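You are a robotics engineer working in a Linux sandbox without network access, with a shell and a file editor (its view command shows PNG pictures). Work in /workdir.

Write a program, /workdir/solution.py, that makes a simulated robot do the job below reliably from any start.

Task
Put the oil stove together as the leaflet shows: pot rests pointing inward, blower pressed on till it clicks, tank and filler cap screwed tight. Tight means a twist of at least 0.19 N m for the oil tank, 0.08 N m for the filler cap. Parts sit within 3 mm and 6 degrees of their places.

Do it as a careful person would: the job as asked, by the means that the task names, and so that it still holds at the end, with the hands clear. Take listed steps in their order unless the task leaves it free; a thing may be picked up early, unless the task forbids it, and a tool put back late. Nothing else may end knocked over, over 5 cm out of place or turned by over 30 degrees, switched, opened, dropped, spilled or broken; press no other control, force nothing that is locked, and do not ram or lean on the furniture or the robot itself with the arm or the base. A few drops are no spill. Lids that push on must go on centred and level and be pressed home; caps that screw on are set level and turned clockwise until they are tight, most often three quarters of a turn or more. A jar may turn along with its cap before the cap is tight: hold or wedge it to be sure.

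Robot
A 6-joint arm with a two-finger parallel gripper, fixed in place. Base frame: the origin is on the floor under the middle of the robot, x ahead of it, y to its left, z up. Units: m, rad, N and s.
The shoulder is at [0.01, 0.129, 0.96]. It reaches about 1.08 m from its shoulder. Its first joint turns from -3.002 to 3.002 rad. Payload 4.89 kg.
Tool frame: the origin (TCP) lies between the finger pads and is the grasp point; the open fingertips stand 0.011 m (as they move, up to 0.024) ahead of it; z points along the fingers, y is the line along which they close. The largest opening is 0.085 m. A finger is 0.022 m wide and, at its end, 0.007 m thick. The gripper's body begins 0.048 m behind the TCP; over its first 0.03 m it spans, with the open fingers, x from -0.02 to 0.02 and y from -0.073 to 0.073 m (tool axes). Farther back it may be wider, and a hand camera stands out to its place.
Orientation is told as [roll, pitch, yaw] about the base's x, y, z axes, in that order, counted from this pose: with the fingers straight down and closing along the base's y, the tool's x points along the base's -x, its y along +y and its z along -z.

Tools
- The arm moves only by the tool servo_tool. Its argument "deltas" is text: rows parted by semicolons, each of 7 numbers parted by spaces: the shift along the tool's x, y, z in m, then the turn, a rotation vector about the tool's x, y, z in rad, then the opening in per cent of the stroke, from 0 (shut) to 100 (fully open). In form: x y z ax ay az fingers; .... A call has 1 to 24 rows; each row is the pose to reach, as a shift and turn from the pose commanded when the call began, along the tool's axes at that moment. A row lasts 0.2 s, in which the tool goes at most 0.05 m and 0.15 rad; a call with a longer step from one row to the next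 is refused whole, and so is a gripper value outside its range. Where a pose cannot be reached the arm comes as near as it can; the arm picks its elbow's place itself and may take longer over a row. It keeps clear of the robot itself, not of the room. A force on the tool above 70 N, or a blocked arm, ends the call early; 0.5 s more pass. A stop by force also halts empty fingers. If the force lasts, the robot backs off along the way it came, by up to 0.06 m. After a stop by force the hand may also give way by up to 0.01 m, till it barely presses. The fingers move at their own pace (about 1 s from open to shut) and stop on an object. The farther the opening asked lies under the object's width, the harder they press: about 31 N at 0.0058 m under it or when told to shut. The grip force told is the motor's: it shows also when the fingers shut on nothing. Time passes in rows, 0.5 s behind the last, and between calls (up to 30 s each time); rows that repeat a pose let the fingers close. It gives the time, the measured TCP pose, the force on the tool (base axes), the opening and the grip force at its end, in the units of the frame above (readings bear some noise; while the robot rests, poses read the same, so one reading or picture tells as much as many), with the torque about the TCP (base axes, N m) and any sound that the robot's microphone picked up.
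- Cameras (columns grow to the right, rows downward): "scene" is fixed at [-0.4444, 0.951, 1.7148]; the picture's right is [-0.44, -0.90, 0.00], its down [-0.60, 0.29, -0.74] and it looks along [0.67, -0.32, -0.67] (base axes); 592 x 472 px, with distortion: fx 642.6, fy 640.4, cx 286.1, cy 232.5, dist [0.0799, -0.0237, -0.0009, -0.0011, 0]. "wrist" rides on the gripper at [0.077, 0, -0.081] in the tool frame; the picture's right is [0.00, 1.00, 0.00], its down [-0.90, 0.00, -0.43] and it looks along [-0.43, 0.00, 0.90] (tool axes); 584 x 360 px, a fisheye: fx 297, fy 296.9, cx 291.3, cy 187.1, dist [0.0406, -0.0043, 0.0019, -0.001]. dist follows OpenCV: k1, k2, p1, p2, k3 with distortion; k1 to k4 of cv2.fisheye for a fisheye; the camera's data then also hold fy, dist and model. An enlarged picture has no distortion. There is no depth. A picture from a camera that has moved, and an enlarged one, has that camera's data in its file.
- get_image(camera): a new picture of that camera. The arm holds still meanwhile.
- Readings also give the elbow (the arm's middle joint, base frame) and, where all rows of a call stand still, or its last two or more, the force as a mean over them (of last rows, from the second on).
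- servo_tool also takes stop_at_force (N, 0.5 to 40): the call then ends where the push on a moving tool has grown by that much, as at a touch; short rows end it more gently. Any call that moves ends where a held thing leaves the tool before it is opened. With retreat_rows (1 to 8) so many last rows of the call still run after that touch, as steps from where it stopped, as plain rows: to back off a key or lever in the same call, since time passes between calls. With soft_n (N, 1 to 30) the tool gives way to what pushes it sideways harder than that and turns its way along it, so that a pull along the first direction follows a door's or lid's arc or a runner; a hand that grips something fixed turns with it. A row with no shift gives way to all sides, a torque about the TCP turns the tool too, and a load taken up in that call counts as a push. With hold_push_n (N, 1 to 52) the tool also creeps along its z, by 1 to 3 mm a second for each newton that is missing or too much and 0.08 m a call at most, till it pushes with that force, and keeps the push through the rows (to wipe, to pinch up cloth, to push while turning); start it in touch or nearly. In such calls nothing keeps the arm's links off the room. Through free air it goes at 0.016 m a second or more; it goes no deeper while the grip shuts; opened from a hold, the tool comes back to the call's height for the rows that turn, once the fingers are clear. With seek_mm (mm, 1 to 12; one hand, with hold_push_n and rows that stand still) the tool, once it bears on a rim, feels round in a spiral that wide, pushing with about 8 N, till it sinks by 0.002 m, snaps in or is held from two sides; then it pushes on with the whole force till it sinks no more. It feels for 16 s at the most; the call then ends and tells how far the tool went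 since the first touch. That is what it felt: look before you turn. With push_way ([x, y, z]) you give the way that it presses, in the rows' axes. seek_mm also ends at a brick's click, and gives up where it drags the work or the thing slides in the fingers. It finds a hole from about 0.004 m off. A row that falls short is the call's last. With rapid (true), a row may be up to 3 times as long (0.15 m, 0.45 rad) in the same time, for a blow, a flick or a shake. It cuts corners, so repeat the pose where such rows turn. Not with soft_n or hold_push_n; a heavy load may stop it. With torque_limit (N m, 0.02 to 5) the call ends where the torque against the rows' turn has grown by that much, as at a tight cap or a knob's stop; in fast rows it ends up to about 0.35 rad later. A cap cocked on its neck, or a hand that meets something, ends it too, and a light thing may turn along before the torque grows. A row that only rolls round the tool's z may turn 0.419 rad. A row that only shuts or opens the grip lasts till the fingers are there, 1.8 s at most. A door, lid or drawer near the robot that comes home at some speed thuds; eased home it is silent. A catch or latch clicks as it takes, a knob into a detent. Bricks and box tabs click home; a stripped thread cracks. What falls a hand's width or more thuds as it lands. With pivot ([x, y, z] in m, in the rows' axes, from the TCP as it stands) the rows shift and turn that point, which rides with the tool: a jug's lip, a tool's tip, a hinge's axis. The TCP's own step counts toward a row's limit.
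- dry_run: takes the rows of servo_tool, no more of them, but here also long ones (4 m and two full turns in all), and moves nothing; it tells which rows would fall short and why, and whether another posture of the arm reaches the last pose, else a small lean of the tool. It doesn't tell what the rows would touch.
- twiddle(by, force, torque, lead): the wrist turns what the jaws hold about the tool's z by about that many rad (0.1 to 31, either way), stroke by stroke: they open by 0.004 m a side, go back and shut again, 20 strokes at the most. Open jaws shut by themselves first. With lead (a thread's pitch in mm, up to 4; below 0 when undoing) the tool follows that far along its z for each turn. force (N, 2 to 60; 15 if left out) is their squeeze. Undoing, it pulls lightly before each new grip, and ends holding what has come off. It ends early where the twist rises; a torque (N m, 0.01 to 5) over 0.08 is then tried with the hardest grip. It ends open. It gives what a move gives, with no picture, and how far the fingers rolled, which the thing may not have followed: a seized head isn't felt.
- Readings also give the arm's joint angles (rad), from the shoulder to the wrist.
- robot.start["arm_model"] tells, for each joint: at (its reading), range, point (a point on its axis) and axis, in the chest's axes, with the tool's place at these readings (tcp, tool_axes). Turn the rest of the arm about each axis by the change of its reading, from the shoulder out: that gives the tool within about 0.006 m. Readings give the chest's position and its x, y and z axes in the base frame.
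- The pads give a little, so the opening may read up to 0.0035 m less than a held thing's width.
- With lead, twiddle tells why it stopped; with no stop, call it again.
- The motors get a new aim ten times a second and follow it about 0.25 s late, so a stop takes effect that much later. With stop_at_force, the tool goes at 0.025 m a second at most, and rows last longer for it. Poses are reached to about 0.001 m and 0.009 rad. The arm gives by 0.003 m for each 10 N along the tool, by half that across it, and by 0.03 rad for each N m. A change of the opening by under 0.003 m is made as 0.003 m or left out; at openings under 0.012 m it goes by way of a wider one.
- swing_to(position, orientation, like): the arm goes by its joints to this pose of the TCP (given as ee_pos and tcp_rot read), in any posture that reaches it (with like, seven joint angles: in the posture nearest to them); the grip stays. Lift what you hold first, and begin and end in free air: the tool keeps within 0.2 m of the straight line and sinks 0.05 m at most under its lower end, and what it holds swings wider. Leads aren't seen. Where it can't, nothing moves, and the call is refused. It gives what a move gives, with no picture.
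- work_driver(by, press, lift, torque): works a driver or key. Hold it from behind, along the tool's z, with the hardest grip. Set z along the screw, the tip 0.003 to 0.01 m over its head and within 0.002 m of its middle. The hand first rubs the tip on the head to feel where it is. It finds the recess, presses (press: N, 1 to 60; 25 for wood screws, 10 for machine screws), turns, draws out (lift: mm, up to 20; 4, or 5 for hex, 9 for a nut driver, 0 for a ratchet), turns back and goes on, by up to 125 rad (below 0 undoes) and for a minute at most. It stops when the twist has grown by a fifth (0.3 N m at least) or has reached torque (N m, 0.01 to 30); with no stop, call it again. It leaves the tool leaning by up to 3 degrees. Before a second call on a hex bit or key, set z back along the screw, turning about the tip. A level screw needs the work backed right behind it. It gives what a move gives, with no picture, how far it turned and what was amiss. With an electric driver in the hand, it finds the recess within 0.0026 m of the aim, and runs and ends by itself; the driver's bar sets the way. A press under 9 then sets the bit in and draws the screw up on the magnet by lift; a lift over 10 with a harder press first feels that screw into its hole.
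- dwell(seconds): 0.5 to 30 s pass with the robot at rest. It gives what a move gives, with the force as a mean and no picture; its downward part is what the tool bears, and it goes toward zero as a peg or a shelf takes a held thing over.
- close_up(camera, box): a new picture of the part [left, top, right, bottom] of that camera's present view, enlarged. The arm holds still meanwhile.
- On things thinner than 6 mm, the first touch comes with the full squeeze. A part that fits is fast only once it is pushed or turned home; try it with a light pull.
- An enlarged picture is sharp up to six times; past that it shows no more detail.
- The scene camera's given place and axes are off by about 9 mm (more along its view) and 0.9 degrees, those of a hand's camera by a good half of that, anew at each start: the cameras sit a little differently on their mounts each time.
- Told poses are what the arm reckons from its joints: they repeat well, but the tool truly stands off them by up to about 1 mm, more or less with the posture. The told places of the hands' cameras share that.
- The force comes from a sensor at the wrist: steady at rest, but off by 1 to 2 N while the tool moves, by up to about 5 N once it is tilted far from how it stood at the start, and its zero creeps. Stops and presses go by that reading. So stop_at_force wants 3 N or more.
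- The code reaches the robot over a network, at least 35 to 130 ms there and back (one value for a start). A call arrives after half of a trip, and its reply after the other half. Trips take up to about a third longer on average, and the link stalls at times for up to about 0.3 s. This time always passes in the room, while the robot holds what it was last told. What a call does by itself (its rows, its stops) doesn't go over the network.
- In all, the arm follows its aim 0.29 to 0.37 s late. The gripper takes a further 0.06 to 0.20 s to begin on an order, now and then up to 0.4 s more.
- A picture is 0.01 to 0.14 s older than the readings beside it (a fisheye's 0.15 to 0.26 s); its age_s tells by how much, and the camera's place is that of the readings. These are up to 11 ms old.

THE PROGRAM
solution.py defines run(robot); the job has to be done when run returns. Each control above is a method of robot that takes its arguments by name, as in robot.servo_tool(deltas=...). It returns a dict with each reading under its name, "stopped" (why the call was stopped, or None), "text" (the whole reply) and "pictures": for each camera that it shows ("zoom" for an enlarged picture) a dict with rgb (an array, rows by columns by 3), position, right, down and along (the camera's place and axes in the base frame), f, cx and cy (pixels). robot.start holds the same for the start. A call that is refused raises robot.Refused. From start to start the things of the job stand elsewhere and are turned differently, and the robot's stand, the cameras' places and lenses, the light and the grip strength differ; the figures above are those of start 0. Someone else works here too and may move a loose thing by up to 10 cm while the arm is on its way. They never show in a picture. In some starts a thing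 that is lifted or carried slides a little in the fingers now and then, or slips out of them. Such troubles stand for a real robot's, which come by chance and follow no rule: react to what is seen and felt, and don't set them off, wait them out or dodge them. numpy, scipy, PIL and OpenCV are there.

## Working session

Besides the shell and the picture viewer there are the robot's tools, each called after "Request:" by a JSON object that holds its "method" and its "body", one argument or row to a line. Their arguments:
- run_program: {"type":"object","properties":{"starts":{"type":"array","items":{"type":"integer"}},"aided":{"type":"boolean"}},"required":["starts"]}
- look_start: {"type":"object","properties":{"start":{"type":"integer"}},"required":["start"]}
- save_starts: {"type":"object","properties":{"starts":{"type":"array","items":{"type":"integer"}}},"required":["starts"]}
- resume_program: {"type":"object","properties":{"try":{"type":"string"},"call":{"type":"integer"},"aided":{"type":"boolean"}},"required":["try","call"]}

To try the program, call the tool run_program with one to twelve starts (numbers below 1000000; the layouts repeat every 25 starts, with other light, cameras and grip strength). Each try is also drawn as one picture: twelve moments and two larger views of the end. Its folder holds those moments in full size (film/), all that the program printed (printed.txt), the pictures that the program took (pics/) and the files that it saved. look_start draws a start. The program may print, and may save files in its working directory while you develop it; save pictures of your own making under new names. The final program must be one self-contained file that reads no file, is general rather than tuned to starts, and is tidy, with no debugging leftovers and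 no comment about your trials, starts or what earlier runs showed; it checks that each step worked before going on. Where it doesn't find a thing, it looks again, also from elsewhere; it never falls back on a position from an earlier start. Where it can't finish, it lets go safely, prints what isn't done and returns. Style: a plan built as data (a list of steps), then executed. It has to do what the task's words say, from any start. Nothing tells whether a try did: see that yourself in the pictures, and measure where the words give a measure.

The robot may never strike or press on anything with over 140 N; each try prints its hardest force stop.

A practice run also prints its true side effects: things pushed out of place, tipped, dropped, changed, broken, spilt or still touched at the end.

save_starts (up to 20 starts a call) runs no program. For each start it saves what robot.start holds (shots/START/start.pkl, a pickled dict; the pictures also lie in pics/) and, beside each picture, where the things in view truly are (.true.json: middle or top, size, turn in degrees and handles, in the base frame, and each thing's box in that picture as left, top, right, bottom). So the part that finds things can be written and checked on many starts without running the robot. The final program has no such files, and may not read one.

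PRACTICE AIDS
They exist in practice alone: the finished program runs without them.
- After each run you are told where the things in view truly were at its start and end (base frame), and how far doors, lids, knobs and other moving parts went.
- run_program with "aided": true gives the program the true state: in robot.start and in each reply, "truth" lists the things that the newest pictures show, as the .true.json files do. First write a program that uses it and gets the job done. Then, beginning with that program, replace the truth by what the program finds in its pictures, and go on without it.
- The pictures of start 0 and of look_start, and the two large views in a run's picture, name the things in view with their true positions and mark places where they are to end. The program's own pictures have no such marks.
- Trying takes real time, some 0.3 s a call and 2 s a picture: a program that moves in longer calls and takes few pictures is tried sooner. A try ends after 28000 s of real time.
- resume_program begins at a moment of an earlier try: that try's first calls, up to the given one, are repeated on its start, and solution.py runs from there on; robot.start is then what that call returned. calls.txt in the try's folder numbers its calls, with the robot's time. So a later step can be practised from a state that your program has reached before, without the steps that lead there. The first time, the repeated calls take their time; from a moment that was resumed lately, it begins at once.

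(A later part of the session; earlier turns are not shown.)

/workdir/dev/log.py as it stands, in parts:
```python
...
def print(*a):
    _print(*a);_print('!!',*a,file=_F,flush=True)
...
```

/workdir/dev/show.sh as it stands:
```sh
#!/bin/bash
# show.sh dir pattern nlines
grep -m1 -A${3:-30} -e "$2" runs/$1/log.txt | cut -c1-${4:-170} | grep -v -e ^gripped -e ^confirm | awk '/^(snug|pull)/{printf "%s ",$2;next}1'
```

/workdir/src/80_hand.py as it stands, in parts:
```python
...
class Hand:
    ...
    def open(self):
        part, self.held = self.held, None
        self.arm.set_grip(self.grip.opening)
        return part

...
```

```bash
cd /workdir && cat src/85_eyes.py
```

```text
# ---------------------------------------------------------------------------------------- eyes

WIDE, NEAR = [110, 0, 474, 250], [146, 90, 438, 270]  # the parts of the camera's view that are enlarged

# Ways of looking at a point, as (spin, outward lean, sideways lean) of the tool in degrees.
ALL_ROUND = [(0, 25, 0), (90, 5, 22), (140, 15, -20), (0, -8, 0), (-90, 5, -22), (-140, 15, 20)]
FOUR_SIDES = [(0, 10, 0), (70, 10, 20), (0, -12, 0), (-70, 10, -20)]


class Eyes:
    """Keeps what is known about the bench up to date, with the hand's camera."""

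    def __init__(self, robot, hand):
        self.robot, self.hand, self.arm, self.bench = robot, hand, hand.arm, hand.bench
        self.kinematics, self.mount, self.hue = hand.bench.kinematics, Mount(), None
        scene = robot.start["pictures"]["scene"]
        eye, along = np.array(scene["position"]), np.array(scene["along"])
        self.ahead = heading(self.kinematics.facing(eye + along * (self.bench.z - eye[2]) / along[2]))

    def look(self, box=NEAR):
        self.arm.rest()
        picture = self.robot.close_up(camera="wrist", box=box)["pictures"]["zoom"]
        return View(picture, self.mount, self.arm.pose, round(self.arm.opening, 3))

    def survey(self, span):
        """Views of the bench from well above it, over so many degrees to either side."""
        views = []
        for index, degrees in enumerate(range(-span, span + 1, 10)):
            out, tilt = (0.58, 0) if index % 2 else (0.76, 10 * DEG)
            self.hand.travel(shift(*self.kinematics.origin[:2]) @ turn(z=self.ahead + degrees * DEG)
                             @ shift(out, 0, self.bench.z + 0.36) @ turn(y=-tilt) @ FINGERS_DOWN)
            views.append(self.look(WIDE))
        return views

    def circle(self, point, distance, angles):
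        """Views of a point from around it."""
        views = []
        for spin, outward, aside in np.array(angles) * DEG:
            pose = self.kinematics.facing(point) @ turn(x=aside, y=-outward) @ turn(z=spin) @ FINGERS_DOWN
            pose = self.kinematics.within_reach(pose @ shift(z=-distance))
            room = self.bench.room(self.bench.robot_spheres(pose, self.arm.grip), self.bench.things)[0]
            if room > 15 * MM and self.kinematics.solve(pose)[1][0]:
                self.hand.travel(pose)
                views.append(self.look(WIDE))
        return views

    def calibrate(self, base, views):
        """Finds how the camera really sits by fitting the base to views from many sides."""
        for reach in 5 * MM, 3 * MM:
            fit(base, views, self.bench.besides(base), on_bench(reach, "base", 4 * MM),
                camera_spread=[4 * MM] * 3 + [0.008] * 3)

    def get_bearings(self, span):
        """Finds the base, calibrates the camera on it, and finds everything else."""
        bench, self.mount = self.bench, Mount()
        views = self.survey(span)
        self.hue = bench_hue(views)
        carving = Carving(views, self.hue, bench.z)
        bench.inner, bench.things = carving.inner_places(), search("base", 1, carving, views, [], 0.2, 4 * MM)
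        if not bench.things:
            raise Setback("the base is not to be seen")
        base = bench.things[0]
        self.calibrate(base, views)
        bench.things += search("leaflet", 1, carving, views, [base], 0.4, 3 * MM)
        near = self.circle(base.centre, 0.17, ALL_ROUND)
        self.calibrate(base, views + near)
        self.confirm(base, near)
        self.calibrate(base, views + near)
        supports = [support_of(base, [view], []) for view in near]
        log("calibrated", np.array(supports), base.pose, self.mount.correction)
        if min(supports, default=0) < 0.4:
            raise Setback("the base does not look the same from all sides")
        bench.z, bench.things = base.pose[2, 3] - BASE_FEET, [base]
        self.take_stock(views + near)
        for leaflet in bench.named("leaflet"):
            self.ahead = heading(leaflet.pose)
        if self.missing():
            self.take_stock(self.survey(55))

    def missing(self):
        return [name for name, count in COUNTS.items() if len(self.bench.named(name)) < count]

    def take_stock(self, views):
        """Checks the loose things against these views, and searches the views for the missing ones."""
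        bench = self.bench
        for thing in [thing for thing in bench.things if not thing.step]:
            showing = in_sight(thing, views, bench.besides(thing))
            if showing and support_of(thing, showing, bench.besides(thing)) < 0.45:
                log("gone", thing.name, view=showing[0])
                if thing.name == "base":
                    self.find_stove(thing, views)
                else:
                    bench.things.remove(thing)
        if self.missing():
            carving = Carving(views, self.hue, bench.z)
            for thing in bench.things:
                carving.explain(thing)
            for name in self.missing():
                found = search(name, COUNTS[name] - len(bench.named(name)), carving, views, bench.things)
                bench.things += found
                log("found", name, *[thing.pose for thing in found])
        log("missing", self.missing(), view=views[0])

    def find_stove(self, base, views):
        """Searches for a base that has been moved, with all that is on it."""
        for found in search("base", 1, Carving(views, self.hue, self.bench.z), views, [], 0.35):
            self.bench.move_stove(base, found.pose)

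    def look_for_things(self, point):
        """Looks around a point for what has changed, and over the whole bench if something is missing."""
        views = self.circle(np.array([*point[:2], self.bench.z]), 0.26, FOUR_SIDES)
        if views:
            self.take_stock(views)
        if self.missing() or not views:
            self.take_stock(self.survey(55))

    def confirm(self, thing, views):
        """Fits a thing on the bench, the other way round if that suits it better; returns the support."""
        rated = []
        for order, pose in enumerate(lookalikes(thing, 4)):
            seen = Thing(thing.name, pose)
            support = settle(seen, views, self.bench.besides(thing), SURE, 0.4 * MM)
            rated.append((support - 0.04 * (order > 0), support, seen.pose))
        log("confirm", thing.name, np.array([entry[1] for entry in rated]))
        _, support, thing.pose = max(rated, key=lambda entry: entry[0])
        return support

    def see_loose(self, part):
        """Looks closely at a part that stands on the bench or loosely on its seat."""
        view, before = self.look(), part.pose
        support = self.confirm(part, [view])
        log("loose", support, inv(before) @ part.pose, view=view)
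        if support < 0.5:
            self.bench.things.remove(part)
        if support < 0.5 or gap(before, part.pose)[1] > 20 * DEG:
            raise Setback(f"the {part.name} is not as it was")

    def see_held(self, view):
        """Fits the part in the fingers: as it was, unless it has clearly slid."""
        hand = self.hand
        pads, rated = self.arm.pose @ shift(z=fingertip(hand.grip.width) - 12 * MM), []
        for slide, swing, doubt in (0.4, 0.004, 0), (2.5, 0.05, 0.05), (7, 0.16, 0.1), (12, 0.35, 0.2):
            seen = Thing(hand.held.name, hand.held.pose)
            spread = [slide * MM, 0.4 * MM, slide * MM, 0.005, 0.01 * swing if hand.grip.blind else swing, 0.005]
            support = fit(seen, [view], [], spread, pads)
            rated.append((support - doubt, support, seen.pose))
        before = hand.held.pose
        _, support, hand.held.pose = max(rated, key=lambda entry: entry[0])
        log("held", np.array([r[1] for r in rated]), inv(pads) @ hand.held.pose @ inv(before) @ pads, view=view)
        hand.in_hand = inv(self.arm.pose) @ hand.held.pose
        if support < 0.35:
            raise Setback(f"the {hand.held.name} is not in the fingers as it should be")

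    def see_carrier(self, carrier, views, reach):
        """Fits a thing that carries a part, as far as the views show it; returns False if it is not there."""
        others, seen = self.bench.besides(carrier), Thing(carrier.name, carrier.pose)
        support = fit(seen, views, others, on_bench(reach, carrier.name, 0.5 * MM))
        shown = len(Tracing(seen, views[0], others, 500).points)
        log("carrier", support, shown, inv(carrier.pose) @ seen.pose, view=views[0])
        if support > 0.45:
            self.bench.move_stove(carrier, seen.pose)
        return support > 0.25 or shown < 100

    def see_seated(self, part, carrier, seat, views):
        """Fits a part that should be on this seat of its carrier; returns whether it is."""
        if not views:
            return False
        self.see_carrier(carrier, views, 2 * MM)
        seat, others, rated = carrier.pose @ seat, self.bench.besides(part), []
        for reach, doubt in (0.7 * MM, 0), (4 * MM, 0.08):
            seen = Thing(part.name, seat)
            support = fit(seen, views, others, [reach] * 3 + [12 * reach] * 3)
            rated.append((support - doubt, support, seen.pose))
        _, support, part.pose = max(rated, key=lambda entry: entry[0])
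        log("seated", part.name, np.array([r[1] for r in rated]), inv(seat) @ part.pose, view=views[0])
        off = norm(part.centre - apply(seat, part.shape.centre))
        return support > 0.4 and off < 2.8 * MM and lean(part.pose) < 5 * DEG
```

```bash
cd /workdir && cat src/30_vision.py
```

```text
# -------------------------------------------------------------------------------------- vision

SURE = 0.55  # the share of a thing's contour that has to be seen before it is believed


def camera_pose(picture):
    pose = shift(*picture["position"])
    axes = np.c_[picture["right"], picture["down"], picture["along"]]
    pose[:3, :3] = Rotation.from_matrix(axes).as_matrix()
    return pose


class Mount:
    """How the hand's camera really sits, as a correction to the pose that the robot tells."""

    def __init__(self):
        self.correction = np.eye(4)


class View:
    """An enlarged, undistorted picture from the hand's camera."""

    def __init__(self, picture, mount, tool, opening):
        self.rgb, self.mount, self.tool = picture["rgb"], mount, tool
        self.told, self.focal = camera_pose(picture), picture["f"]
        self.middle = np.array([picture["cx"], picture["cy"]]) - 0.5
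        self.fingers = hand_spheres(opening)[0]
        self.light = cv2.GaussianBlur((self.rgb.astype(np.float32) / 255) ** 2.2, (0, 0), 0.7)

    @property
    def pose(self):
        return self.told @ self.mount.correction

    def project(self, points):
        local = apply(inv(self.pose), points)
        return self.focal * local[..., :2] / np.maximum(local[..., 2:], 1e-3) + self.middle

    def clear(self):
        """The pixels that the fingers leave free."""
        mask = np.ones(self.rgb.shape[:2], np.uint8)
        centres = apply(self.tool, self.fingers[:, :3])
        depths = apply(inv(self.pose), centres)[:, 2]
        for pixel, depth, radius in zip(self.project(centres), depths, self.fingers[:, 3]):
            if depth > 0.04:
                cv2.circle(mask, tuple(pixel.astype(int)), int(self.focal * (1.15 * radius + 4 * MM) / depth), 0, -1)
        return mask

    def frames(self, points):
        pixels = self.project(points)
        return ((pixels > 6) & (pixels < np.array(self.rgb.shape[1::-1]) - 7)).all(axis=1)

    def shows(self, points, blockers):
        """Which points are in the picture, and hidden neither by the fingers nor by a blocker."""
        shown, eye = self.frames(points), self.pose[:3, 3]
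        lengths = norm(points - eye, axis=1, keepdims=True)
        spheres = apply(self.tool, self.fingers[:, :3]) - eye
        along = (points - eye) / lengths @ spheres.T
        grazing = np.sum(spheres ** 2, axis=1) - along ** 2 < (self.fingers[:, 3] + 2 * MM) ** 2
        shown &= ~(grazing & (along < lengths + 8 * MM)).any(axis=1)
        for blocker in blockers:
            back = inv(blocker.pose)
            shown[shown] = ~blocker.shape.hides(apply(back, eye), apply(back, points[shown]))
        return shown

    def edges_across(self, pixels, normals, reach):
        """Strength (0 to 1) and exact offset of the edges met along each normal, pixel by pixel."""
        offsets = np.arange(-reach - 2, reach + 3)
        lines = pixels[:, None] + normals[:, None] * offsets[:, None]
        tangents = normals[:, None, ::-1] * [1, -1]
        strips = [cv2.remap(self.light, (lines + side * tangents).astype(np.float32), None, cv2.INTER_LINEAR,
                            borderMode=cv2.BORDER_REPLICATE) for side in (-2, 0, 2)]
        mean = sum(strips) / 3
        steps = mean[:, 2:] - mean[:, :-2]
        scale = 116 / (mean[:, 1:-1] + 0.002) ** 0.55
        across = norm(steps * scale, axis=2)[:, 1:-1]
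        aslant = norm((strips[2] - strips[0])[:, 1:-1] * scale, axis=2)[:, 1:-1]
        slope = norm(steps, axis=2)
        before, here, after = slope[:, :-2], slope[:, 1:-1], slope[:, 2:]
        contrast = np.maximum(across - 0.7 * aslant - 2.5, 0)
        strength = ((here >= before) & (here > after)) * contrast / (contrast + 7)
        nudge = np.clip(0.5 * (before - after) / np.minimum(before - 2 * here + after, -1e-9), -0.5, 0.5)
        return strength, offsets[2:-2] + nudge


class Tracing:
    """A thing's visible contour in one view, and how it would move with the thing or the camera."""

    def __init__(self, thing, view, others, budget):
        shape = thing.shape
        chosen = shape.contours(apply(inv(thing.pose), view.pose[:3, 3]))
        chosen = chosen[view.frames(apply(thing.pose, shape.edge_points[chosen]))]
        chosen = chosen[::len(chosen) // (2 * budget) + 1]
        chosen = chosen[view.shows(apply(thing.pose, shape.edge_points[chosen]), [thing, *others])]
        self.thing, self.view = thing, view
        self.points, self.ways = shape.edge_points[chosen], shape.edge_ways[chosen]

    def update(self, frame):
        """Projects the contour; the rates are pixels along the normal per unit of each freedom."""
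        view, pose = self.view, self.thing.pose
        points = apply(pose, self.points)
        self.pixels = view.project(points)
        tangents = view.project(apply(pose, self.points + 0.01 * self.ways)) - self.pixels
        self.normals = tangents[:, ::-1] * [1, -1] / (norm(tangents, axis=1, keepdims=True) + 1e-12)
        local = apply(inv(view.pose), points)
        pull = np.c_[view.focal * self.normals, -np.sum(self.normals * (self.pixels - view.middle), axis=1)]
        pull /= local[:, 2:]
        self.camera_rates = -np.c_[pull, np.cross(local, pull)]
        pull = pull @ view.pose[:3, :3].T @ frame[:3, :3]
        self.rates = np.c_[pull, np.cross(apply(inv(frame), points), pull)]
        self.per_mm = view.focal * MM / np.median(local[:, 2])

    def match(self, window):
        """Offset to the likeliest edge within about the window (pixels), and its weight."""
        strength, offsets = self.view.edges_across(self.pixels, self.normals, int(2 * window) + 1)
        rows, best = np.arange(len(offsets)), np.argmax(strength * np.exp(-0.5 * (offsets / window) ** 2), axis=1)
        return offsets[rows, best], strength[rows, best]


def best_guess(tracings, spread):
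    """Searches the whole spread for the shift and turn that puts the contours on edges."""
    rates = np.vstack([tracing.rates for tracing in tracings]) * spread
    scatter = np.sqrt(np.mean(np.sum(rates ** 2, axis=1)))
    reach = int(np.clip(3 * scatter, 4, 110))
    strength = np.vstack([t.view.edges_across(t.pixels, t.normals, reach)[0] for t in tracings])
    pick = slice(None, None, len(rates) // 450 + 1)
    rates, strength = rates[pick], np.pad(strength[pick], ((0, 0), (1, 1)))
    rows, dice = np.arange(len(rates)), np.random.default_rng(0)
    leaders = np.zeros((1, 6))
    for width in (1.0, 0.4, 0.18, 0.08):
        blur = max(0.8, 0.15 * scatter * width)
        soft = cv2.GaussianBlur(maximum_filter(strength, (1, 2 * int(blur) + 1)), (2 * int(3 * blur) + 1, 1), blur)
        guesses = np.vstack([leaders, leaders[dice.integers(len(leaders), size=2500)]
                             + 1.2 * width * dice.normal(size=(2500, 6))])
        columns = np.clip(np.rint(guesses @ rates.T).astype(int) + reach + 1, 0, 2 * reach + 2)
        merit = soft[rows, columns].mean(axis=1) - 0.002 * np.sum(guesses ** 2, axis=1)
        leaders = guesses[np.argsort(-merit)[:int(40 * width) + 2]]
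    return leaders[0] * spread


def fit(thing, views, others, spread, frame=None, camera_spread=None):
    """Moves a thing onto its edges in the views; returns the share of its contour that was found.

    The spread is how far it may be off along and about the frame's axes (by default the room's
    axes, at its middle).  With a camera spread, the camera's mount is corrected as well.
    """
    frame = shift(*thing.centre) if frame is None else frame
    spread = np.r_[spread, np.full(6, 1e-9) if camera_spread is None else camera_spread]
    total, budget = np.zeros(12), 500 // min(len(views), 4)

    def trace():
        tracings = [Tracing(thing, view, others, budget) for view in views]
        return [tracing for tracing in tracings if len(tracing.points) >= 12]

    def move(step):
        thing.pose = frame @ shift(*step[:3]) @ turn(*step[3:6]) @ inv(frame) @ thing.pose
        views[0].mount.correction = views[0].mount.correction @ shift(*step[6:9]) @ turn(*step[9:])
        total[:] += step

    tracings = trace()
    if not tracings:
        return 0.0
    for tracing in tracings:
        tracing.update(frame)
    move(np.r_[best_guess(tracings, spread[:6]), np.zeros(6)])
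    tracings = trace()
    if not tracings:
        return 0.0
    for width in (2, 1.5, 1, 0.7, 0.5, 0.4) if camera_spread is None else (5, 5, 4, 3, 3, 2, 2, 1.5, 1, 1, 0.7, 0.7):
        rates, offsets, weights, windows = [], [], [], []
        for tracing in tracings:
            tracing.update(frame)
            window = max(width * tracing.per_mm, 1 + width / 2)
            offset, strength = tracing.match(window)
            rates.append(np.c_[tracing.rates, tracing.camera_rates] * spread)
            offsets.append(offset)
            weights.append(strength * 30 / max(len(offset), 60) / max(0.1 * tracing.per_mm, 0.3) ** 2)
            windows.append(np.full(len(offset), window))
        rates, offsets, weights, windows = map(np.concatenate, (rates, offsets, weights, windows))
        step = np.zeros(12)
        for _ in range(5):
            robust = rates.T * weights / (1 + (2 * (offsets - rates @ step) / windows) ** 2) ** 2
            step = np.linalg.solve(robust @ rates + np.eye(12), robust @ offsets - total / spread)
        move(step * spread)
    found = (weights > 0) * np.minimum(1, 2 * np.concatenate([t.match(2.0)[1] for t in tracings]))
    return float(np.sum(found * (abs(offsets - rates @ step) < 1.2 * windows)) / max(len(found), 120))


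def tints(view):
    """Redness, blueness and brightness of each pixel, on a log scale."""
    logs = np.log(cv2.GaussianBlur(view.rgb.astype(np.float32), (0, 0), 1) + 8)
    return np.dstack([logs[..., 0] - logs[..., 1], logs[..., 2] - logs[..., 1], logs[..., 1]])


def bench_hue(views):
    """Redness and blueness of the bench top, which is the yellowest large area in the views."""
    pixels = np.vstack([tints(view)[::4, ::4].reshape(-1, 3) for view in views])
    pixels = pixels[pixels[:, 2] > 4.5]
    return np.median(pixels[abs(pixels[:, 1] - np.percentile(pixels[:, 1], 18)) < 0.025, :2], axis=0)


def paint_maps(view, hue):
    """For each paint, how much each pixel looks like it; colours count relative to the bench's."""
    red, blue, bright = np.moveaxis(tints(view) - np.float32([*hue, 0]), 2, 0)
    alike = (abs(red) < 0.03) & (abs(blue) < 0.035) & (bright > 4.3)
    bright = bright - (np.median(bright[alike]) if alike.mean() > 0.03 else 5.2)

    def above(value, level, softness):
        return np.clip(0.5 + (value - level) / softness, 0, 1)

    bench = above(red, -0.027, 0.025) * above(-red, -0.11, 0.05) * above(-abs(blue + 0.015), -0.055, 0.02)
    bench = cv2.morphologyEx(bench * above(bright, -0.5, 0.25), cv2.MORPH_OPEN, np.ones((7, 7), np.uint8))
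    neutral = above(-red, -0.06, 0.05) * above(red, -0.2, 0.1) * above(-abs(blue - 0.07), -0.2, 0.1) * (1 - bench)
    paper = neutral * above(bright, -0.2, 0.3)
    return {"bench": bench, "grey": neutral - 0.6 * paper, "paper": paper,
            "red": above(red, 0.38, 0.1) * above(blue, -0.25, 0.1),
            "blue": above(blue, 0.33, 0.1), "brass": above(-blue, 0.3, 0.2) * above(-red, -0.4, 0.1),
            "wood": above(-abs(red - 0.2), -0.12, 0.05) * above(-abs(blue), -0.2, 0.1)}


class Carving:
    """The room just over the bench as cells, carved away wherever a view sees bench behind them."""

    CELL, LAYER, LAYERS = 4 * MM, 8 * MM, 14

    def __init__(self, views, hue, bench_z):
        stations = np.array([view.tool[:2, 3] for view in views])
        self.low, self.bench_z = stations.min(axis=0) - 0.4, bench_z
        size = tuple(np.ceil((np.ptp(stations, axis=0) + 0.8) / self.CELL).astype(int))
        cells = (self.LAYERS, size[1], size[0])
        sums, barest = {}, np.zeros(cells, np.float32)
        for view in views:
            clear = view.clear()
            maps = {name: np.float32(value * clear) for name, value in {"seen": 1, **paint_maps(view, hue)}.items()}
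            lens = np.array([[view.focal, 0, view.middle[0]], [0, view.focal, view.middle[1]], [0, 0, 1]])
            for layer in range(self.LAYERS):
                plane = inv(view.pose) @ shift(*self.low, bench_z + (layer + 0.5) * self.LAYER)
                plane = plane[:3, [0, 1, 3]] * [self.CELL, self.CELL, 1]
                ahead = np.add.outer(plane[2, 1] * np.arange(size[1]), plane[2, 0] * np.arange(size[0])) > -plane[2, 2]
                for name, image in maps.items():
                    spread = ahead * cv2.warpPerspective(image, lens @ plane, size,
                                                         flags=cv2.INTER_LINEAR | cv2.WARP_INVERSE_MAP)
                    if name not in sums:
                        sums[name] = np.zeros(cells, np.float32)
                    sums[name][layer] += spread
                    if name == "bench":
                        barest[layer] = np.maximum(barest[layer], spread)
        seen = np.maximum(sums.pop("seen"), 1.5)
        _, patches, sizes, _ = cv2.connectedComponentsWithStats(np.uint8(barest[0] > 0.5))
        bare = np.uint8(patches == np.argmax(np.r_[0, sizes[1:, cv2.CC_STAT_AREA]]))
        self.top = cv2.fillConvexPoly(bare, cv2.convexHull(cv2.findNonZero(bare)), 1)
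        solid = 1 - 0.4 * barest - 0.6 * np.minimum(2 * sums.pop("bench") / seen, barest)
        self.filled = {name: self.top * solid * np.sqrt(total / seen) for name, total in sums.items()}

    def inner_places(self):
        """Places on the bench that are well inside its edges."""
        rows, columns = np.nonzero(cv2.erode(self.top, np.ones((31, 31), np.uint8))[::5, ::5])
        return self.low + 5 * self.CELL * np.c_[columns, rows]

    def mean(self, volumes, points):
        """For each place on the bench, the mean of the volumes at these offsets from it."""
        height, width = self.top.shape
        total = np.zeros((height, width), np.float32)
        for volume, (x, y, z) in zip(volumes, points):
            layer, row, column = max(int(z / self.LAYER), 0), round(y / self.CELL), round(x / self.CELL)
            total[max(-row, 0):height - max(row, 0), max(-column, 0):width - max(column, 0)] += volume[
                layer, max(row, 0):height + min(row, 0), max(column, 0):width + min(column, 0)]
        return total / len(points)

    def explain(self, thing):
        """Takes a known thing out, so that nothing else is found in its place."""
        mask = np.zeros(self.top.shape, np.uint8)
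        for solid in thing.shape.solids:
            corners = (apply(thing.pose, solid.reshape(-1, 3))[:, :2] - self.low) / self.CELL
            cv2.fillConvexPoly(mask, cv2.convexHull(np.rint(corners).astype(np.int32)), 1)
        top = int((apply(thing.pose, thing.shape.corners)[:, 2].max() - self.bench_z) / self.LAYER) + 1
        for filled in self.filled.values():
            filled[:top, mask > 0] = 0

    def candidates(self, name, resting, count):
        """The likeliest poses of a thing that rests so, each with its merit."""
        shape, rest, dice = SHAPES[name], stance(name, resting), np.random.default_rng(0)
        skin = apply(rest, shape.skin)
        usable = np.flatnonzero((shape.paints != "") & (skin[:, 2] < self.LAYERS * self.LAYER))
        inner = dice.choice(usable, 110)
        ring = skin[dice.choice(usable, 3000)] + np.c_[dice.normal(0, 0.012, (3000, 2)), np.zeros(3000)]
        solids = [cv2.convexHull(apply(rest, s.reshape(-1, 3))[:, :2].astype(np.float32)) for s in shape.solids]
        outside = np.array([min(-cv2.pointPolygonTest(s, tuple(p[:2]), True) for s in solids) for p in ring])
        ring = ring[(outside > 6 * MM) & (outside < 16 * MM)][:70]
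        inner = inner[np.argsort(skin[inner, 2])]
        volumes = [self.filled[paint] for paint in shape.paints[inner]]
        best, best_yaw = np.full(self.top.shape, -9, np.float32), np.zeros(self.top.shape)
        for yaw in headings(name, resting, 72 if name in FIXTURES else 24):
            points = apply(turn(z=yaw), skin[inner])
            lower, upper = self.mean(volumes[:40], points[:40]), self.mean(volumes[40:], points[40:])
            around = self.mean([volumes[len(volumes) // 2]] * len(ring), apply(turn(z=yaw), ring))
            merit = np.sqrt(abs(lower * upper)) - 0.9 * around
            best_yaw[merit > best] = yaw
            best = np.maximum(best, merit)
        rows, columns = np.nonzero((best == maximum_filter(best, 7)) & (best > 0.08))
        found = []
        for row, column in sorted(zip(rows, columns), key=lambda cell: -best[cell])[:count]:
            place = shift(*self.low + self.CELL * np.array([column, row]), self.bench_z)
            found.append((float(best[row, column]), place @ turn(z=best_yaw[row, column]) @ rest))
        return found


def on_bench(reach, name=None, height=0.7 * MM):
    """The spread of a thing that rests on the bench within about this reach of where it is thought."""
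    return np.array([reach, reach, height, 1e-3, 1e-3, min(0.15, 0.6 * reach / SHAPES[name].radius)])


def overlap(first, second):
    """Whether two things would run into each other."""
    if norm(first.centre - second.centre) > first.shape.radius + second.shape.radius:
        return False
    distances = cKDTree(apply(first.pose, first.shape.skin)).query(apply(second.pose, second.shape.skin))[0]
    return np.mean(distances < 2.5 * MM) > 0.06


def best_views(thing, views, count=6):
    """The views that show a thing largest and nearest to their middle."""
    def rank(view):
        depth = apply(inv(view.pose), thing.centre)[2]
        return abs(depth) * (1 + (norm(view.project(thing.centre) - np.array(view.rgb.shape[:2]) / 2) / 260) ** 4)

    return sorted(views, key=rank)[:count]


def in_sight(thing, views, others):
    """The views that show at least half of a thing's contour."""
    def share(view):
        chosen = thing.shape.contours(apply(inv(thing.pose), view.pose[:3, 3]))
        points = apply(thing.pose, thing.shape.edge_points[chosen[::len(chosen) // 100 + 1]])
        return view.shows(points, [thing, *others]).sum() / max(np.sum(~thing.shape.hides(
            apply(inv(thing.pose), view.pose[:3, 3]), apply(inv(thing.pose), points))), 1)

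    return [view for view in best_views(thing, views) if share(view) > 0.5]


def support_of(thing, views, others):
    """How well the views bear out that a thing is about where it is thought to be."""
    return fit(Thing(thing.name, thing.pose), views, others, on_bench(2 * MM, thing.name, 1 * MM))


def lookalikes(thing, fin_ways=12):
    """The poses that a thing on the bench is easily taken to have: turned about the bulk of it."""
    pivot = shift(*apply(thing.pose, thing.shape.hub))
    count = fin_ways if thing.name == "pot rest" and lean(thing.pose) < 0.1 else 2
    return [pivot @ turn(z=yaw) @ inv(pivot) @ thing.pose for yaw in headings(thing.name, thing.pose, count)]


def settle(thing, views, others, least, height=1 * MM):
    """Fits a roughly placed thing on the bench, giving up early if it is far from the least support."""
    for reach in 5 * MM, 2 * MM:
        support = fit(thing, views, others, on_bench(reach, thing.name, height))
        if support < 0.7 * least:
            break
    return support


def search(name, count, carving, views, known, least=SURE, height=1 * MM):
    """Finds up to so many things of one kind that the known things do not account for."""
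    rated = []
    for resting in RESTING[name]:
        tries = 4 if resting is not UPRIGHT else count + 3 if name == "pot rest" else 10 + 10 * is_round(name)
        for merit, place in carving.candidates(name, resting, tries):
            for pose in lookalikes(Thing(name, place)):
                thing = Thing(name, pose)
                support = settle(thing, best_views(thing, views), known, least, height)
                rated.append((support + 0.5 * merit, support, thing))
    chosen = []
    for rating, support, thing in sorted(rated, key=lambda entry: -entry[0]):
        if len(chosen) < count and support > least and not any(overlap(other, thing) for other in known + chosen):
            chosen.append(thing)
            carving.explain(thing)
    return chosen
```

```bash
cd /workdir && cat src/40_arm.py src/50_bench.py
```

```text
# ----------------------------------------------------------------------------------------- arm

STROKE = 0.085
ROLL_LIMIT = 2.85
ARM_GIVE = 0.3 * MM  # for each newton


def fingertip(opening):
    """How far the fingertips stand ahead of the TCP."""
    return -0.033 + np.sqrt(0.057 ** 2 - (opening / 2 - 0.0057) ** 2)


class Kinematics:
    """Closed-form kinematics of the arm in its elbow-up posture, for stacks of poses."""

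    def __init__(self, start):
        model = start["arm_model"]
        joints = [0, 1, 3, 4, 5, 6]
        points = np.array(model["point"])[joints]
        self.origin = points[0] + start["chest position"]
        self.range = np.array(model["range"])[joints] + [0.08, -0.08]
        self.range[5] = -ROLL_LIMIT, ROLL_LIMIT
        across = np.array(model["axis"][1])
        offsets = np.diff(points, axis=0)
        aside = offsets @ across
        self.upper, self.fore = norm(offsets - np.outer(aside, across), axis=1)[1:3]
        self.forearm_aside, self.wrist_aside = aside[:3].sum(), aside[:4].sum()
        self.wrist = norm(offsets[4, :2])
        self.hand = norm(points[5] - model["tcp"]) + abs(offsets[4, 2])

    @staticmethod
    def wrist_axes(yaw, pitch, roll):
        return Rotation.from_euler("ZYX", np.c_[yaw, pitch, roll]).as_matrix()

    def solve(self, poses):
        """Joint angles for these poses, and which of the poses are within reach."""
        poses = np.reshape(poses, (-1, 4, 4))
        along = poses[:, :3, 2]
        centre = poses[:, :3, 3] - self.hand * along - self.origin
        out = np.sqrt(np.maximum(norm(centre[:, :2], axis=1) ** 2 - self.wrist_aside ** 2, 1e-6))
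        yaw = np.arctan2(centre[:, 1], centre[:, 0]) - np.arctan2(self.wrist_aside, out)
        ahead = along[:, 0] * np.cos(yaw) + along[:, 1] * np.sin(yaw)
        aside = along[:, 1] * np.cos(yaw) - along[:, 0] * np.sin(yaw)
        pitch, roll = np.arctan2(-ahead, -along[:, 2]), np.arcsin(np.clip(aside, -1, 1))
        x, z = out - self.wrist * np.cos(pitch), centre[:, 2] + self.wrist * np.sin(pitch)
        cosine = (x * x + z * z - self.upper ** 2 - self.fore ** 2) / (2 * self.upper * self.fore)
        elbow = np.arccos(np.clip(cosine, -1, 1))
        shoulder = np.arctan2(x, z) - np.arctan2(self.fore * np.sin(elbow),
                                                 self.upper + self.fore * np.cos(elbow))
        rest = self.wrist_axes(yaw, pitch, roll).transpose(0, 2, 1) @ (poses @ FINGERS_DOWN)[:, :3, :3]
        angles = np.c_[yaw, shoulder, elbow, shoulder + elbow - pitch, np.pi / 2 - roll,
                       -np.arctan2(rest[:, 1, 0], rest[:, 0, 0])]
        within = ((angles > self.range[:, 0]) & (angles < self.range[:, 1])).all(axis=1)
        return angles, within & (abs(roll) < 68 * DEG)

    def within_reach(self, pose):
        """The pose, drawn towards the shoulder as far as the arm needs it."""
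        poses = np.tile(pose, (60, 1, 1))
        inward = self.origin[:2] - pose[:2, 3]
        poses[:, :2, 3] += np.outer(np.arange(60) * 5 * MM, inward / norm(inward))
        return poses[np.argmax(self.solve(poses)[1])]

    def facing(self, point):
        """The frame at a point whose x axis leads away from the robot."""
        x, y = point[:2] - self.origin[:2]
        return shift(*point) @ turn(z=np.arctan2(y, x))

    def links(self, angles):
        """Places of the elbow and the three wrist joints, and the poses of the tool."""
        yaw, shoulder, elbow, wrist, roll, spin = angles.T
        pitch, zero = shoulder + elbow - wrist, 0 * yaw
        first = np.c_[self.upper * np.sin(shoulder), zero + self.forearm_aside, self.upper * np.cos(shoulder)]
        second = first + self.fore * np.c_[np.sin(shoulder + elbow), zero, np.cos(shoulder + elbow)]
        third = second + [0, self.wrist_aside - self.forearm_aside, 0]
        fourth = third + self.wrist * np.c_[np.cos(pitch), zero, -np.sin(pitch)]
        places = np.stack([first, second, third, fourth], axis=1)
        places = places @ self.wrist_axes(yaw, zero, zero).transpose(0, 2, 1) + self.origin
        poses = np.tile(np.eye(4), (len(angles), 1, 1))
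        poses[:, :3, :3] = (self.wrist_axes(yaw, pitch, np.pi / 2 - roll) @ self.wrist_axes(-spin, zero, zero)
                            @ FINGERS_DOWN[:3, :3])
        poses[:, :3, 3] = places[:, 3] + self.hand * poses[:, :3, 2]
        return places, poses

    def sweep(self, start, end):
        """Poses on the way from start to end along which all joints turn evenly."""
        first, last = self.solve([start, end])[0]
        poses = self.links(np.linspace(first, last, 241))[1]
        steps = inv(poses[:-1]) @ poses[1:]
        effort = np.maximum(norm(steps[:, :3, 3], axis=1) / 0.04, norm(rotation_vector(steps), axis=1) / 0.12)
        effort = np.r_[0, np.cumsum(effort)]
        marks = np.linspace(0, effort[-1], int(effort[-1]) + 2)[1:-1]
        return [*poses[np.searchsorted(effort, marks)], end]


class Arm:
    """Moves the tool and keeps the newest readings."""

    def __init__(self, robot):
        self.robot = robot
        self.kinematics = Kinematics(robot.start)
        self.grip, self.heard = STROKE, ""
        self.note(robot.start)

    def note(self, reply):
        self.pose = shift(*reply["ee_pos"])
        self.pose[:3, :3] = Rotation.from_euler("xyz", reply["tcp_rot"]).as_matrix()
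        self.pose = self.pose @ FINGERS_DOWN
        self.opening = reply["opening"]
        self.force = np.array(reply.get("mean force", reply["ft_force"]), float)
        self.torque = np.array(reply["wrist_torque"], float)
        self.text = reply["text"]
        self.heard += "".join(row for row in reply["text"].splitlines() if row.startswith("heard"))
        return reply["stopped"]

    def follow(self, poses, **options):
        """Takes the tool through these poses; returns why it stopped early, or None."""
        origin, percent = self.pose, float(np.clip(100 * self.grip / STROKE, 0, 100))
        for first in range(0, len(poses), 24):
            batch = poses[first:first + 24]
            steps = inv(origin) @ np.array(batch)
            rows = np.c_[steps[:, :3, 3], rotation_vector(steps), np.full(len(steps), percent)]
            deltas = "; ".join(" ".join(f"{value:.5f}" for value in row) for row in rows)
            stopped = self.note(self.robot.servo_tool(deltas=deltas, **options))
            if stopped:
                return stopped
            origin = batch[-1]
        return None

        self.grip = opening
        self.follow([self.pose])

    def rest(self, seconds=0.5):
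        self.note(self.robot.dwell(seconds=seconds))



# ------------------------------------------------------------------------------- keeping clear

BENCH_HEIGHT = 0.74
WALL_BEHIND_LEAFLET = 0.22
AMPLE_ROOM = 25 * MM


def spheres_at(poses, spheres):
    centres = spheres[:, :3] @ poses[:, :3, :3].transpose(0, 2, 1) + poses[:, None, :3, 3]
    return np.dstack([centres, np.broadcast_to(spheres[:, 3], centres.shape[:2])])


class Bench:
    """What stands on the bench, and how near the robot would come to it."""

    def __init__(self, kinematics, z=BENCH_HEIGHT, things=()):
        self.kinematics, self.z, self.things = kinematics, z, list(things)
        self.inner = np.zeros((0, 2))  # places well inside the bench's edges

    def named(self, name):
        return [thing for thing in self.things if thing.name == name]

    def besides(self, *things):
        return [thing for thing in self.things if thing not in things]

    def move_stove(self, carrier, pose):
        """Gives a carrier a new pose; if it is the base, all that is on the stove goes with it."""
        motion = pose @ inv(carrier.pose)
        for thing in self.things:
            if thing is carrier or (carrier.name == "base" and thing.step):
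                thing.pose = motion @ thing.pose

    def room(self, spheres, things):
        """For each row of spheres, the least room that the bench top and the things leave it."""
        centres, radii = spheres[..., :3].reshape(-1, 3), spheres[..., 3].ravel()
        room = centres[:, 2] - self.z + 1 * MM
        for thing in things:
            local = apply(inv(thing.pose), centres)
            room = np.minimum(room, thing.shape.distances(local, radii + AMPLE_ROOM))
            if thing.name == "leaflet":
                room = np.minimum(room, WALL_BEHIND_LEAFLET - local[:, 0])
        return np.minimum((room - radii).reshape(spheres.shape[:2]).min(axis=1), AMPLE_ROOM)

    def free_spots(self, part):
        """Places to set a part down, well apart from each other; roomy, handy and near ones first."""
        spots = np.c_[self.inner, np.full(len(self.inner), self.z)]
        room = np.full(len(spots), 0.13)
        for thing, height in itertools.product(self.besides(part), (0.02, 0.08)):
            room = np.minimum(room, thing.shape.distances(apply(inv(thing.pose), spots + [0, 0, height]), 0.13))
        reach = norm(spots[:, :2] - self.kinematics.origin[:2], axis=1)
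        costs = norm(spots - part.centre, axis=1) - 4 * room + 5 * np.maximum(abs(reach - 0.62) - 0.13, 0)
        chosen = []
        for spot in spots[[index for index in np.argsort(costs) if room[index] > 0.065]]:
            if all(norm(spot - other) > 0.09 for other in chosen):
                chosen.append(spot)
        return [shift(*spot) for spot in chosen]

    def robot_spheres(self, poses, opening):
        """Hand and arm as spheres for each of the tool's poses, with a margin behind the fingers."""
        poses = np.reshape(poses, (-1, 4, 4))
        fingers, body = hand_spheres(opening)
        joints = self.kinematics.links(self.kinematics.solve(poses)[0])[0]
        mix = np.array([[4, 0, 0, 0], [3, 1, 0, 0], [2, 2, 0, 0], [1, 3, 0, 0], [0, 4, 0, 0],
                        [0, 2, 2, 0], [0, 0, 4.5, -0.5], [0, 0, 2, 2], [0, 0, 0, 4]]) / 4
        radii = np.array([85, 60, 60, 60, 70, 52, 58, 52, 68]) * MM
        links = np.dstack([mix @ joints, np.tile(radii, (len(poses), 1))])
        return np.hstack([spheres_at(poses, np.vstack([fingers, body + [0, 0, 0, 5 * MM]])), links])

    def route(self, start, end, opening, held=None):
        """The lowest way between two poses of the tool that keeps clear of everything."""
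        kinematics, options = self.kinematics, []
        for top in max(start[2, 3], end[2, 3]) + np.array([0, 0.03, 0.06, 0.1, 0.14, 0.19, 0.25]):
            corners = [kinematics.within_reach(shift(z=top - pose[2, 3]) @ pose) for pose in (start, end)]
            way = [start]
            for corner in (*corners, end):
                if max(gap(way[-1], corner)) > 1 * MM or corner is end:
                    way += [*kinematics.sweep(way[-1], corner), corner]
            poses = np.array(resample(way, 0.015, 0.06))
            spheres = self.robot_spheres(poses, opening)
            if held:
                spheres = np.hstack([spheres, spheres_at(poses @ inv(start) @ held.pose, held.shape.spheres)])
            room = self.room(spheres, self.besides(held))
            off_ends = [norm(spheres[..., :3] - spheres[i, :, :3], axis=2).min(axis=1) for i in (0, -1)]
            wanted = np.minimum(room[0] + 0.15 * off_ends[0], room[-1] + 0.15 * off_ends[1])
            spare = np.min(room - np.minimum(wanted - 2 * MM, 20 * MM))
            if spare >= 0:
                return way[1:]
            if room.min() > min(3 * MM, room[0] - 0.5 * MM):
                options.append((spare, way[1:]))
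        if not options:
            raise Setback("there is no clear way for the arm")
        return max(options, key=lambda option: option[0])[1]
```

```bash
cd /workdir && ls runs | tail -8; dev/show.sh 024_start37 '== filler' 40 200; echo; dev/show.sh 024_start43 '== filler' 30 200; echo;  dev/show.sh 024_start27 '== filler' 30 200
```

```text
020_start1
021_start1
022_start1
023_start1
024_start27
024_start37
024_start43
024_start44
== filler cap screwed onto the tank : 707.5
move True <489.2 -306.3 740.1 mm -0.0 0.0 -52.6 deg> <0.0 0.0 31.9 mm 0.0 180.0 0.0 deg> <607.6 -447.2 918.6 mm -0.1 0.2 107.4 deg>
loose 0.996 <-1.3 -0.6 1.4 mm 0.0 -0.0 -0.9 deg> #73
held [0.993 0.989 0.993 0.997] <-0.1 -0.1 -0.0 mm 0.0 -0.0 0.0 deg> #74
held [0.989 0.995 0.996 0.987] <0.0 -0.0 0.2 mm -0.0 0.0 0.0 deg> #75
carrier 0.9329 287 <0.1 0.0 -0.9 mm -0.0 0.0 -0.1 deg> #76
inserted <-0.8 0.0 6.6 mm 0.2 -0.0 -0.2 deg> [0.1 0.3 0.7]
wring 5.498 <607.9 -447.6 921.8 mm -0.3 0.4 152.2 deg> [-0.1 0.7 3] [-0.12 0.04 0.01] 
0.02 -2.9 -5.8 again <0.2 0.1 -0.5 mm -0.3 0.5 0.2 deg>
lost <608.5 -448.9 926.9 mm 0.5 0.2 57.4 deg> stopped in row 9: the held thing left the tool; the commanded pose is now the measured one 0.0235 heard: snap
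!! filler cap screwed onto the tank: the cap slipped out of the fingers
found cap
missing ['cap'] #77
found cap
missing ['cap'] #78
!! filler cap screwed onto the tank: the cap is not to be seen
found cap
missing ['cap'] #79
found cap
missing ['cap'] #80
!! filler cap screwed onto the tank: the cap is not to be seen
found cap
missing ['cap'] #81
found cap
missing ['cap'] #82
!! filler cap screwed onto the tank: the cap is not to be seen
found cap
missing ['cap'] #83
found cap
missing ['cap'] #84
!! filler cap screwed onto the tank: the cap is not to be seen
found cap
missing ['cap'] #85
found cap
missing ['cap'] #86

== filler cap screwed onto the tank : 661.2
move True <708.2 303.2 739.9 mm -0.0 0.0 5.3 deg> <-6.8 0.0 30.7 mm 0.0 160.0 0.0 deg> <772.8 605.8 918.1 mm -0.0 -0.2 91.2 deg>
loose 0.9513 <-0.9 -0.7 0.6 mm 0.0 0.0 0.5 deg> #72
held [0.959 0.956 0.961 0.962] <0.0 -0.3 0.6 mm 0.1 0.1 -0.0 deg> #73
held [0.946 0.958 0.955 0.947] <-0.0 -0.2 0.1 mm 0.1 0.1 -0.0 deg> #74
carrier 0.9257 356 <0.2 -0.0 -0.5 mm 0.0 0.0 -0.0 deg> #75
held [0.799 0.804 0.803 0.805] <-0.4 0.3 -0.3 mm 0.0 0.0 -0.0 deg> #76
carrier 0.9028 378 <0.3 0.1 0.1 mm 0.0 0.0 -0.1 deg> #77
inserted <-1.0 -0.1 5.2 mm 0.0 0.2 -0.3 deg> [0.9 -3 1.2]
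wring 1.833 <772.1 605.8 921.9 mm 0.0 0.1 -14.0 deg> [-0.6 -2.5 3.4] [-0.21 0.09 0.1] 
1.49 -0.09 -1.54 -2.99 -4.37 -5.82 again <-0.3 0.3 -0.3 mm 0.0 -0.1 0.3 deg>
wring 1.833 <772.3 605.8 922.2 mm 0.2 -0.1 -14.1 deg> [-0.5 0.8 2.9] [0.07 0.11 0.09] 
again <0.3 0.1 0.0 mm 0.1 0.2 0.2 deg>
wring 1.833 <771.7 605.7 921.6 mm 0.4 0.6 -14.1 deg> [-1.9 1 4.8] [0.02 0.16 0.09] 
again <-0.5 -0.3 -0.0 mm -0.3 0.2 -0.1 deg>
wring 1.833 <772.4 605.9 920.9 mm 0.6 0.0 -14.4 deg> [1 -0.3 3.9] [0.12 0.07 0.1] 
again <-0.1 0.2 0.2 mm 0.1 0.1 -0.1 deg>
wring 1.833 <772.6 605.8 920.4 mm 0.1 -0.5 -11.6 deg> [1.1 0.2 -0.3] [0 0.04 -0.01] stopped in row 16: the torque grew by the amount a
again <0.5 0.4 0.3 mm -0.3 0.2 0.1 deg>

== filler cap screwed onto the tank : 805.0
move True <559.0 343.1 739.9 mm -0.0 0.0 26.9 deg> <-3.2 0.0 28.1 mm 0.0 170.0 0.0 deg> <613.1 685.5 917.6 mm 0.2 0.1 127.5 deg>
loose 0.9098 <-1.1 -0.2 1.1 mm 0.0 -0.0 -1.6 deg> #78
held [0.973 0.976 0.973 0.977] <0.1 0.4 0.6 mm -0.1 0.0 0.0 deg> #79
held [0.966 0.969 0.97 0.979] <-0.3 -0.0 0.1 mm -0.0 -0.0 0.0 deg> #80
carrier 0.9449 311 <0.1 -0.2 -0.2 mm 0.0 0.1 0.0 deg> #81
inserted <-1.0 0.0 6.3 mm 0.0 -0.2 -0.0 deg> [-0.2 -0.6 1.3]
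wring 2.88 <612.8 685.8 922.3 mm -0.3 -0.4 -37.6 deg> [-0.5 1.9 3.5] [0.08 0.01 0.03] 
0.16 -2.67 -5.59 again <0.1 -0.1 0.0 mm -0.4 -0.2 -0.2 deg>
wring 2.88 <613.2 685.7 921.8 mm 0.6 -1.1 -37.6 deg> [1.5 1.8 4] [0.05 -0.02 0.05] 
again <-0.1 0.6 0.0 mm -0.0 -0.2 -0.1 deg>
wring 2.88 <612.7 685.8 920.4 mm 0.7 -0.6 -37.7 deg> [0.6 5.3 2.8] [-0.01 0.03 0.07] 
again <0.2 -0.3 -0.3 mm 0.1 -0.1 0.1 deg>
wring 2.88 <613.2 684.4 921.8 mm 0.3 -0.3 96.3 deg> [-0.9 -0.5 2.5] [0 0.04 -0.1] stopped in row 7: the torque grew by the amount as
again <-0.1 0.2 -0.1 mm 0.3 0.0 0.1 deg>
0.1004 0.05361 0.09041 0.09972 0.07962 0.1098 0.2616 
```

```bash
cd /workdir && cat mont.py load.py | head -50; ls runs/024_start37 | head -20; ls runs/024_start37/pics | tail -5; python mont.py v/m.jpg 3 1 runs/024_start37/o073.jpg runs/024_start37/o074.jpg runs/024_start37/o076.jpg runs/024_start43/o072.jpg runs/024_start43/o073.jpg runs/024_start43/o077.jpg; python - <<E
import json,glob
f=glob.glob('shots/0/**/*scene*.true.json',recursive=True)[0]
d=json.load(open(f))
for t in (d if isinstance(d,list) else d.get('things',d)):
    if 'cap' in t['name'] or 'tank' in t['name']: print(t)
E
```

```text
import sys,cv2,numpy as np
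def mont(files,out,cols=3,scale=1.0,labels=None):
    ims=[cv2.imread(f) if isinstance(f,str) else f for f in files]
    h=max(i.shape[0] for i in ims);w=max(i.shape[1] for i in ims)
    rows=(len(ims)+cols-1)//cols
    M=np.zeros((rows*h,cols*w,3),np.uint8)
    for k,i in enumerate(ims):
        M[k//cols*h:k//cols*h+i.shape[0],k%cols*w:k%cols*w+i.shape[1]]=i
        t=labels[k] if labels else (files[k][-34:] if isinstance(files[k],str) else str(k))
        cv2.putText(M,t,(k%cols*w+3,k//cols*h+14),0,0.45,(0,255,255),1)
    if scale!=1: M=cv2.resize(M,None,fx=scale,fy=scale,interpolation=cv2.INTER_AREA if scale<1 else cv2.INTER_CUBIC)
    cv2.imwrite(out,M)
if __name__=='__main__':
    mont(sys.argv[4:],sys.argv[1],int(sys.argv[2]),float(sys.argv[3]))
import glob,pickle,time
for f in sorted(glob.glob('/workdir/src/*.py')): exec(compile(open(f).read(),f,'exec'))
np.set_printoptions(precision=4,suppress=True,linewidth=200)
from mont import mont
NAMES={'stove base':'base','air riser':'riser','brass burner head':'head','flame sleeve':'sleeve','pot rest':'pot rest','battery blower':'blower','oil tank':'tank','filler cap':'cap','pot rest block':'block','leaflet':'leaflet'}
def true_things(tr):
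    out=[]
    for t in tr:
        n=NAMES[t['name']];yaw=t['yaw']*DEG+np.pi*(n=='pot rest')
        if n=='leaflet': out.append(Thing(n,shift(*t['centre'][:2],0.74)@turn(z=yaw+np.pi/2)@shift(-.0945)));continue
        out.append(Thing(n,shift(*t['centre'][:2],0.74)@turn(z=yaw)@shift(-SHAPES[n].centre[0])@stance(n,LYING if t['tilt']>45 else UPRIGHT)))
    return out
def draw(view,things,others=None):
    im=view.rgb[...,::-1].copy()
    for t in things:
        tr=Tracing(t,view,[o for o in (others or things) if o is not t],400)
        if len(tr.points)<3: continue
        tr.update(np.eye(4));off,st=tr.match(2.)
        for p,o,s in zip(tr.pixels,off,st): cv2.circle(im,tuple(np.round(p*16).astype(int)),14,(0,255,0) if abs(o)<1.5 and s>.2 else (0,0,255),-1,cv2.LINE_AA,4)
    return im
calls.txt
film
film.png
log.txt
o001.jpg
o002.jpg
o003.jpg
o004.jpg
o005.jpg
o006.jpg
o007.jpg
o008.jpg
o009.jpg
o010.jpg
o011.jpg
o012.jpg
o013.jpg
o014.jpg
o015.jpg
o016.jpg
790_zoom.png
793_zoom.json
793_zoom.png
796_zoom.json
796_zoom.png
{'name': 'oil tank', 'centre': [0.253, 0.882, 0.768], 'size': [0.056, 0.056, 0.094], 'yaw': 147.0, 'tilt': 90, 'foot_top_z': [0.739, 0.796], 'box': [120, 356, 165, 415]}
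{'name': 'filler cap', 'centre': [0.503, 0.331, 0.747], 'size': [0.034, 0.034, 0.015], 'yaw': 176.0, 'tilt': 0, 'foot_top_z': [0.74, 0.755], 'box': [337, 215, 353, 230]}
```

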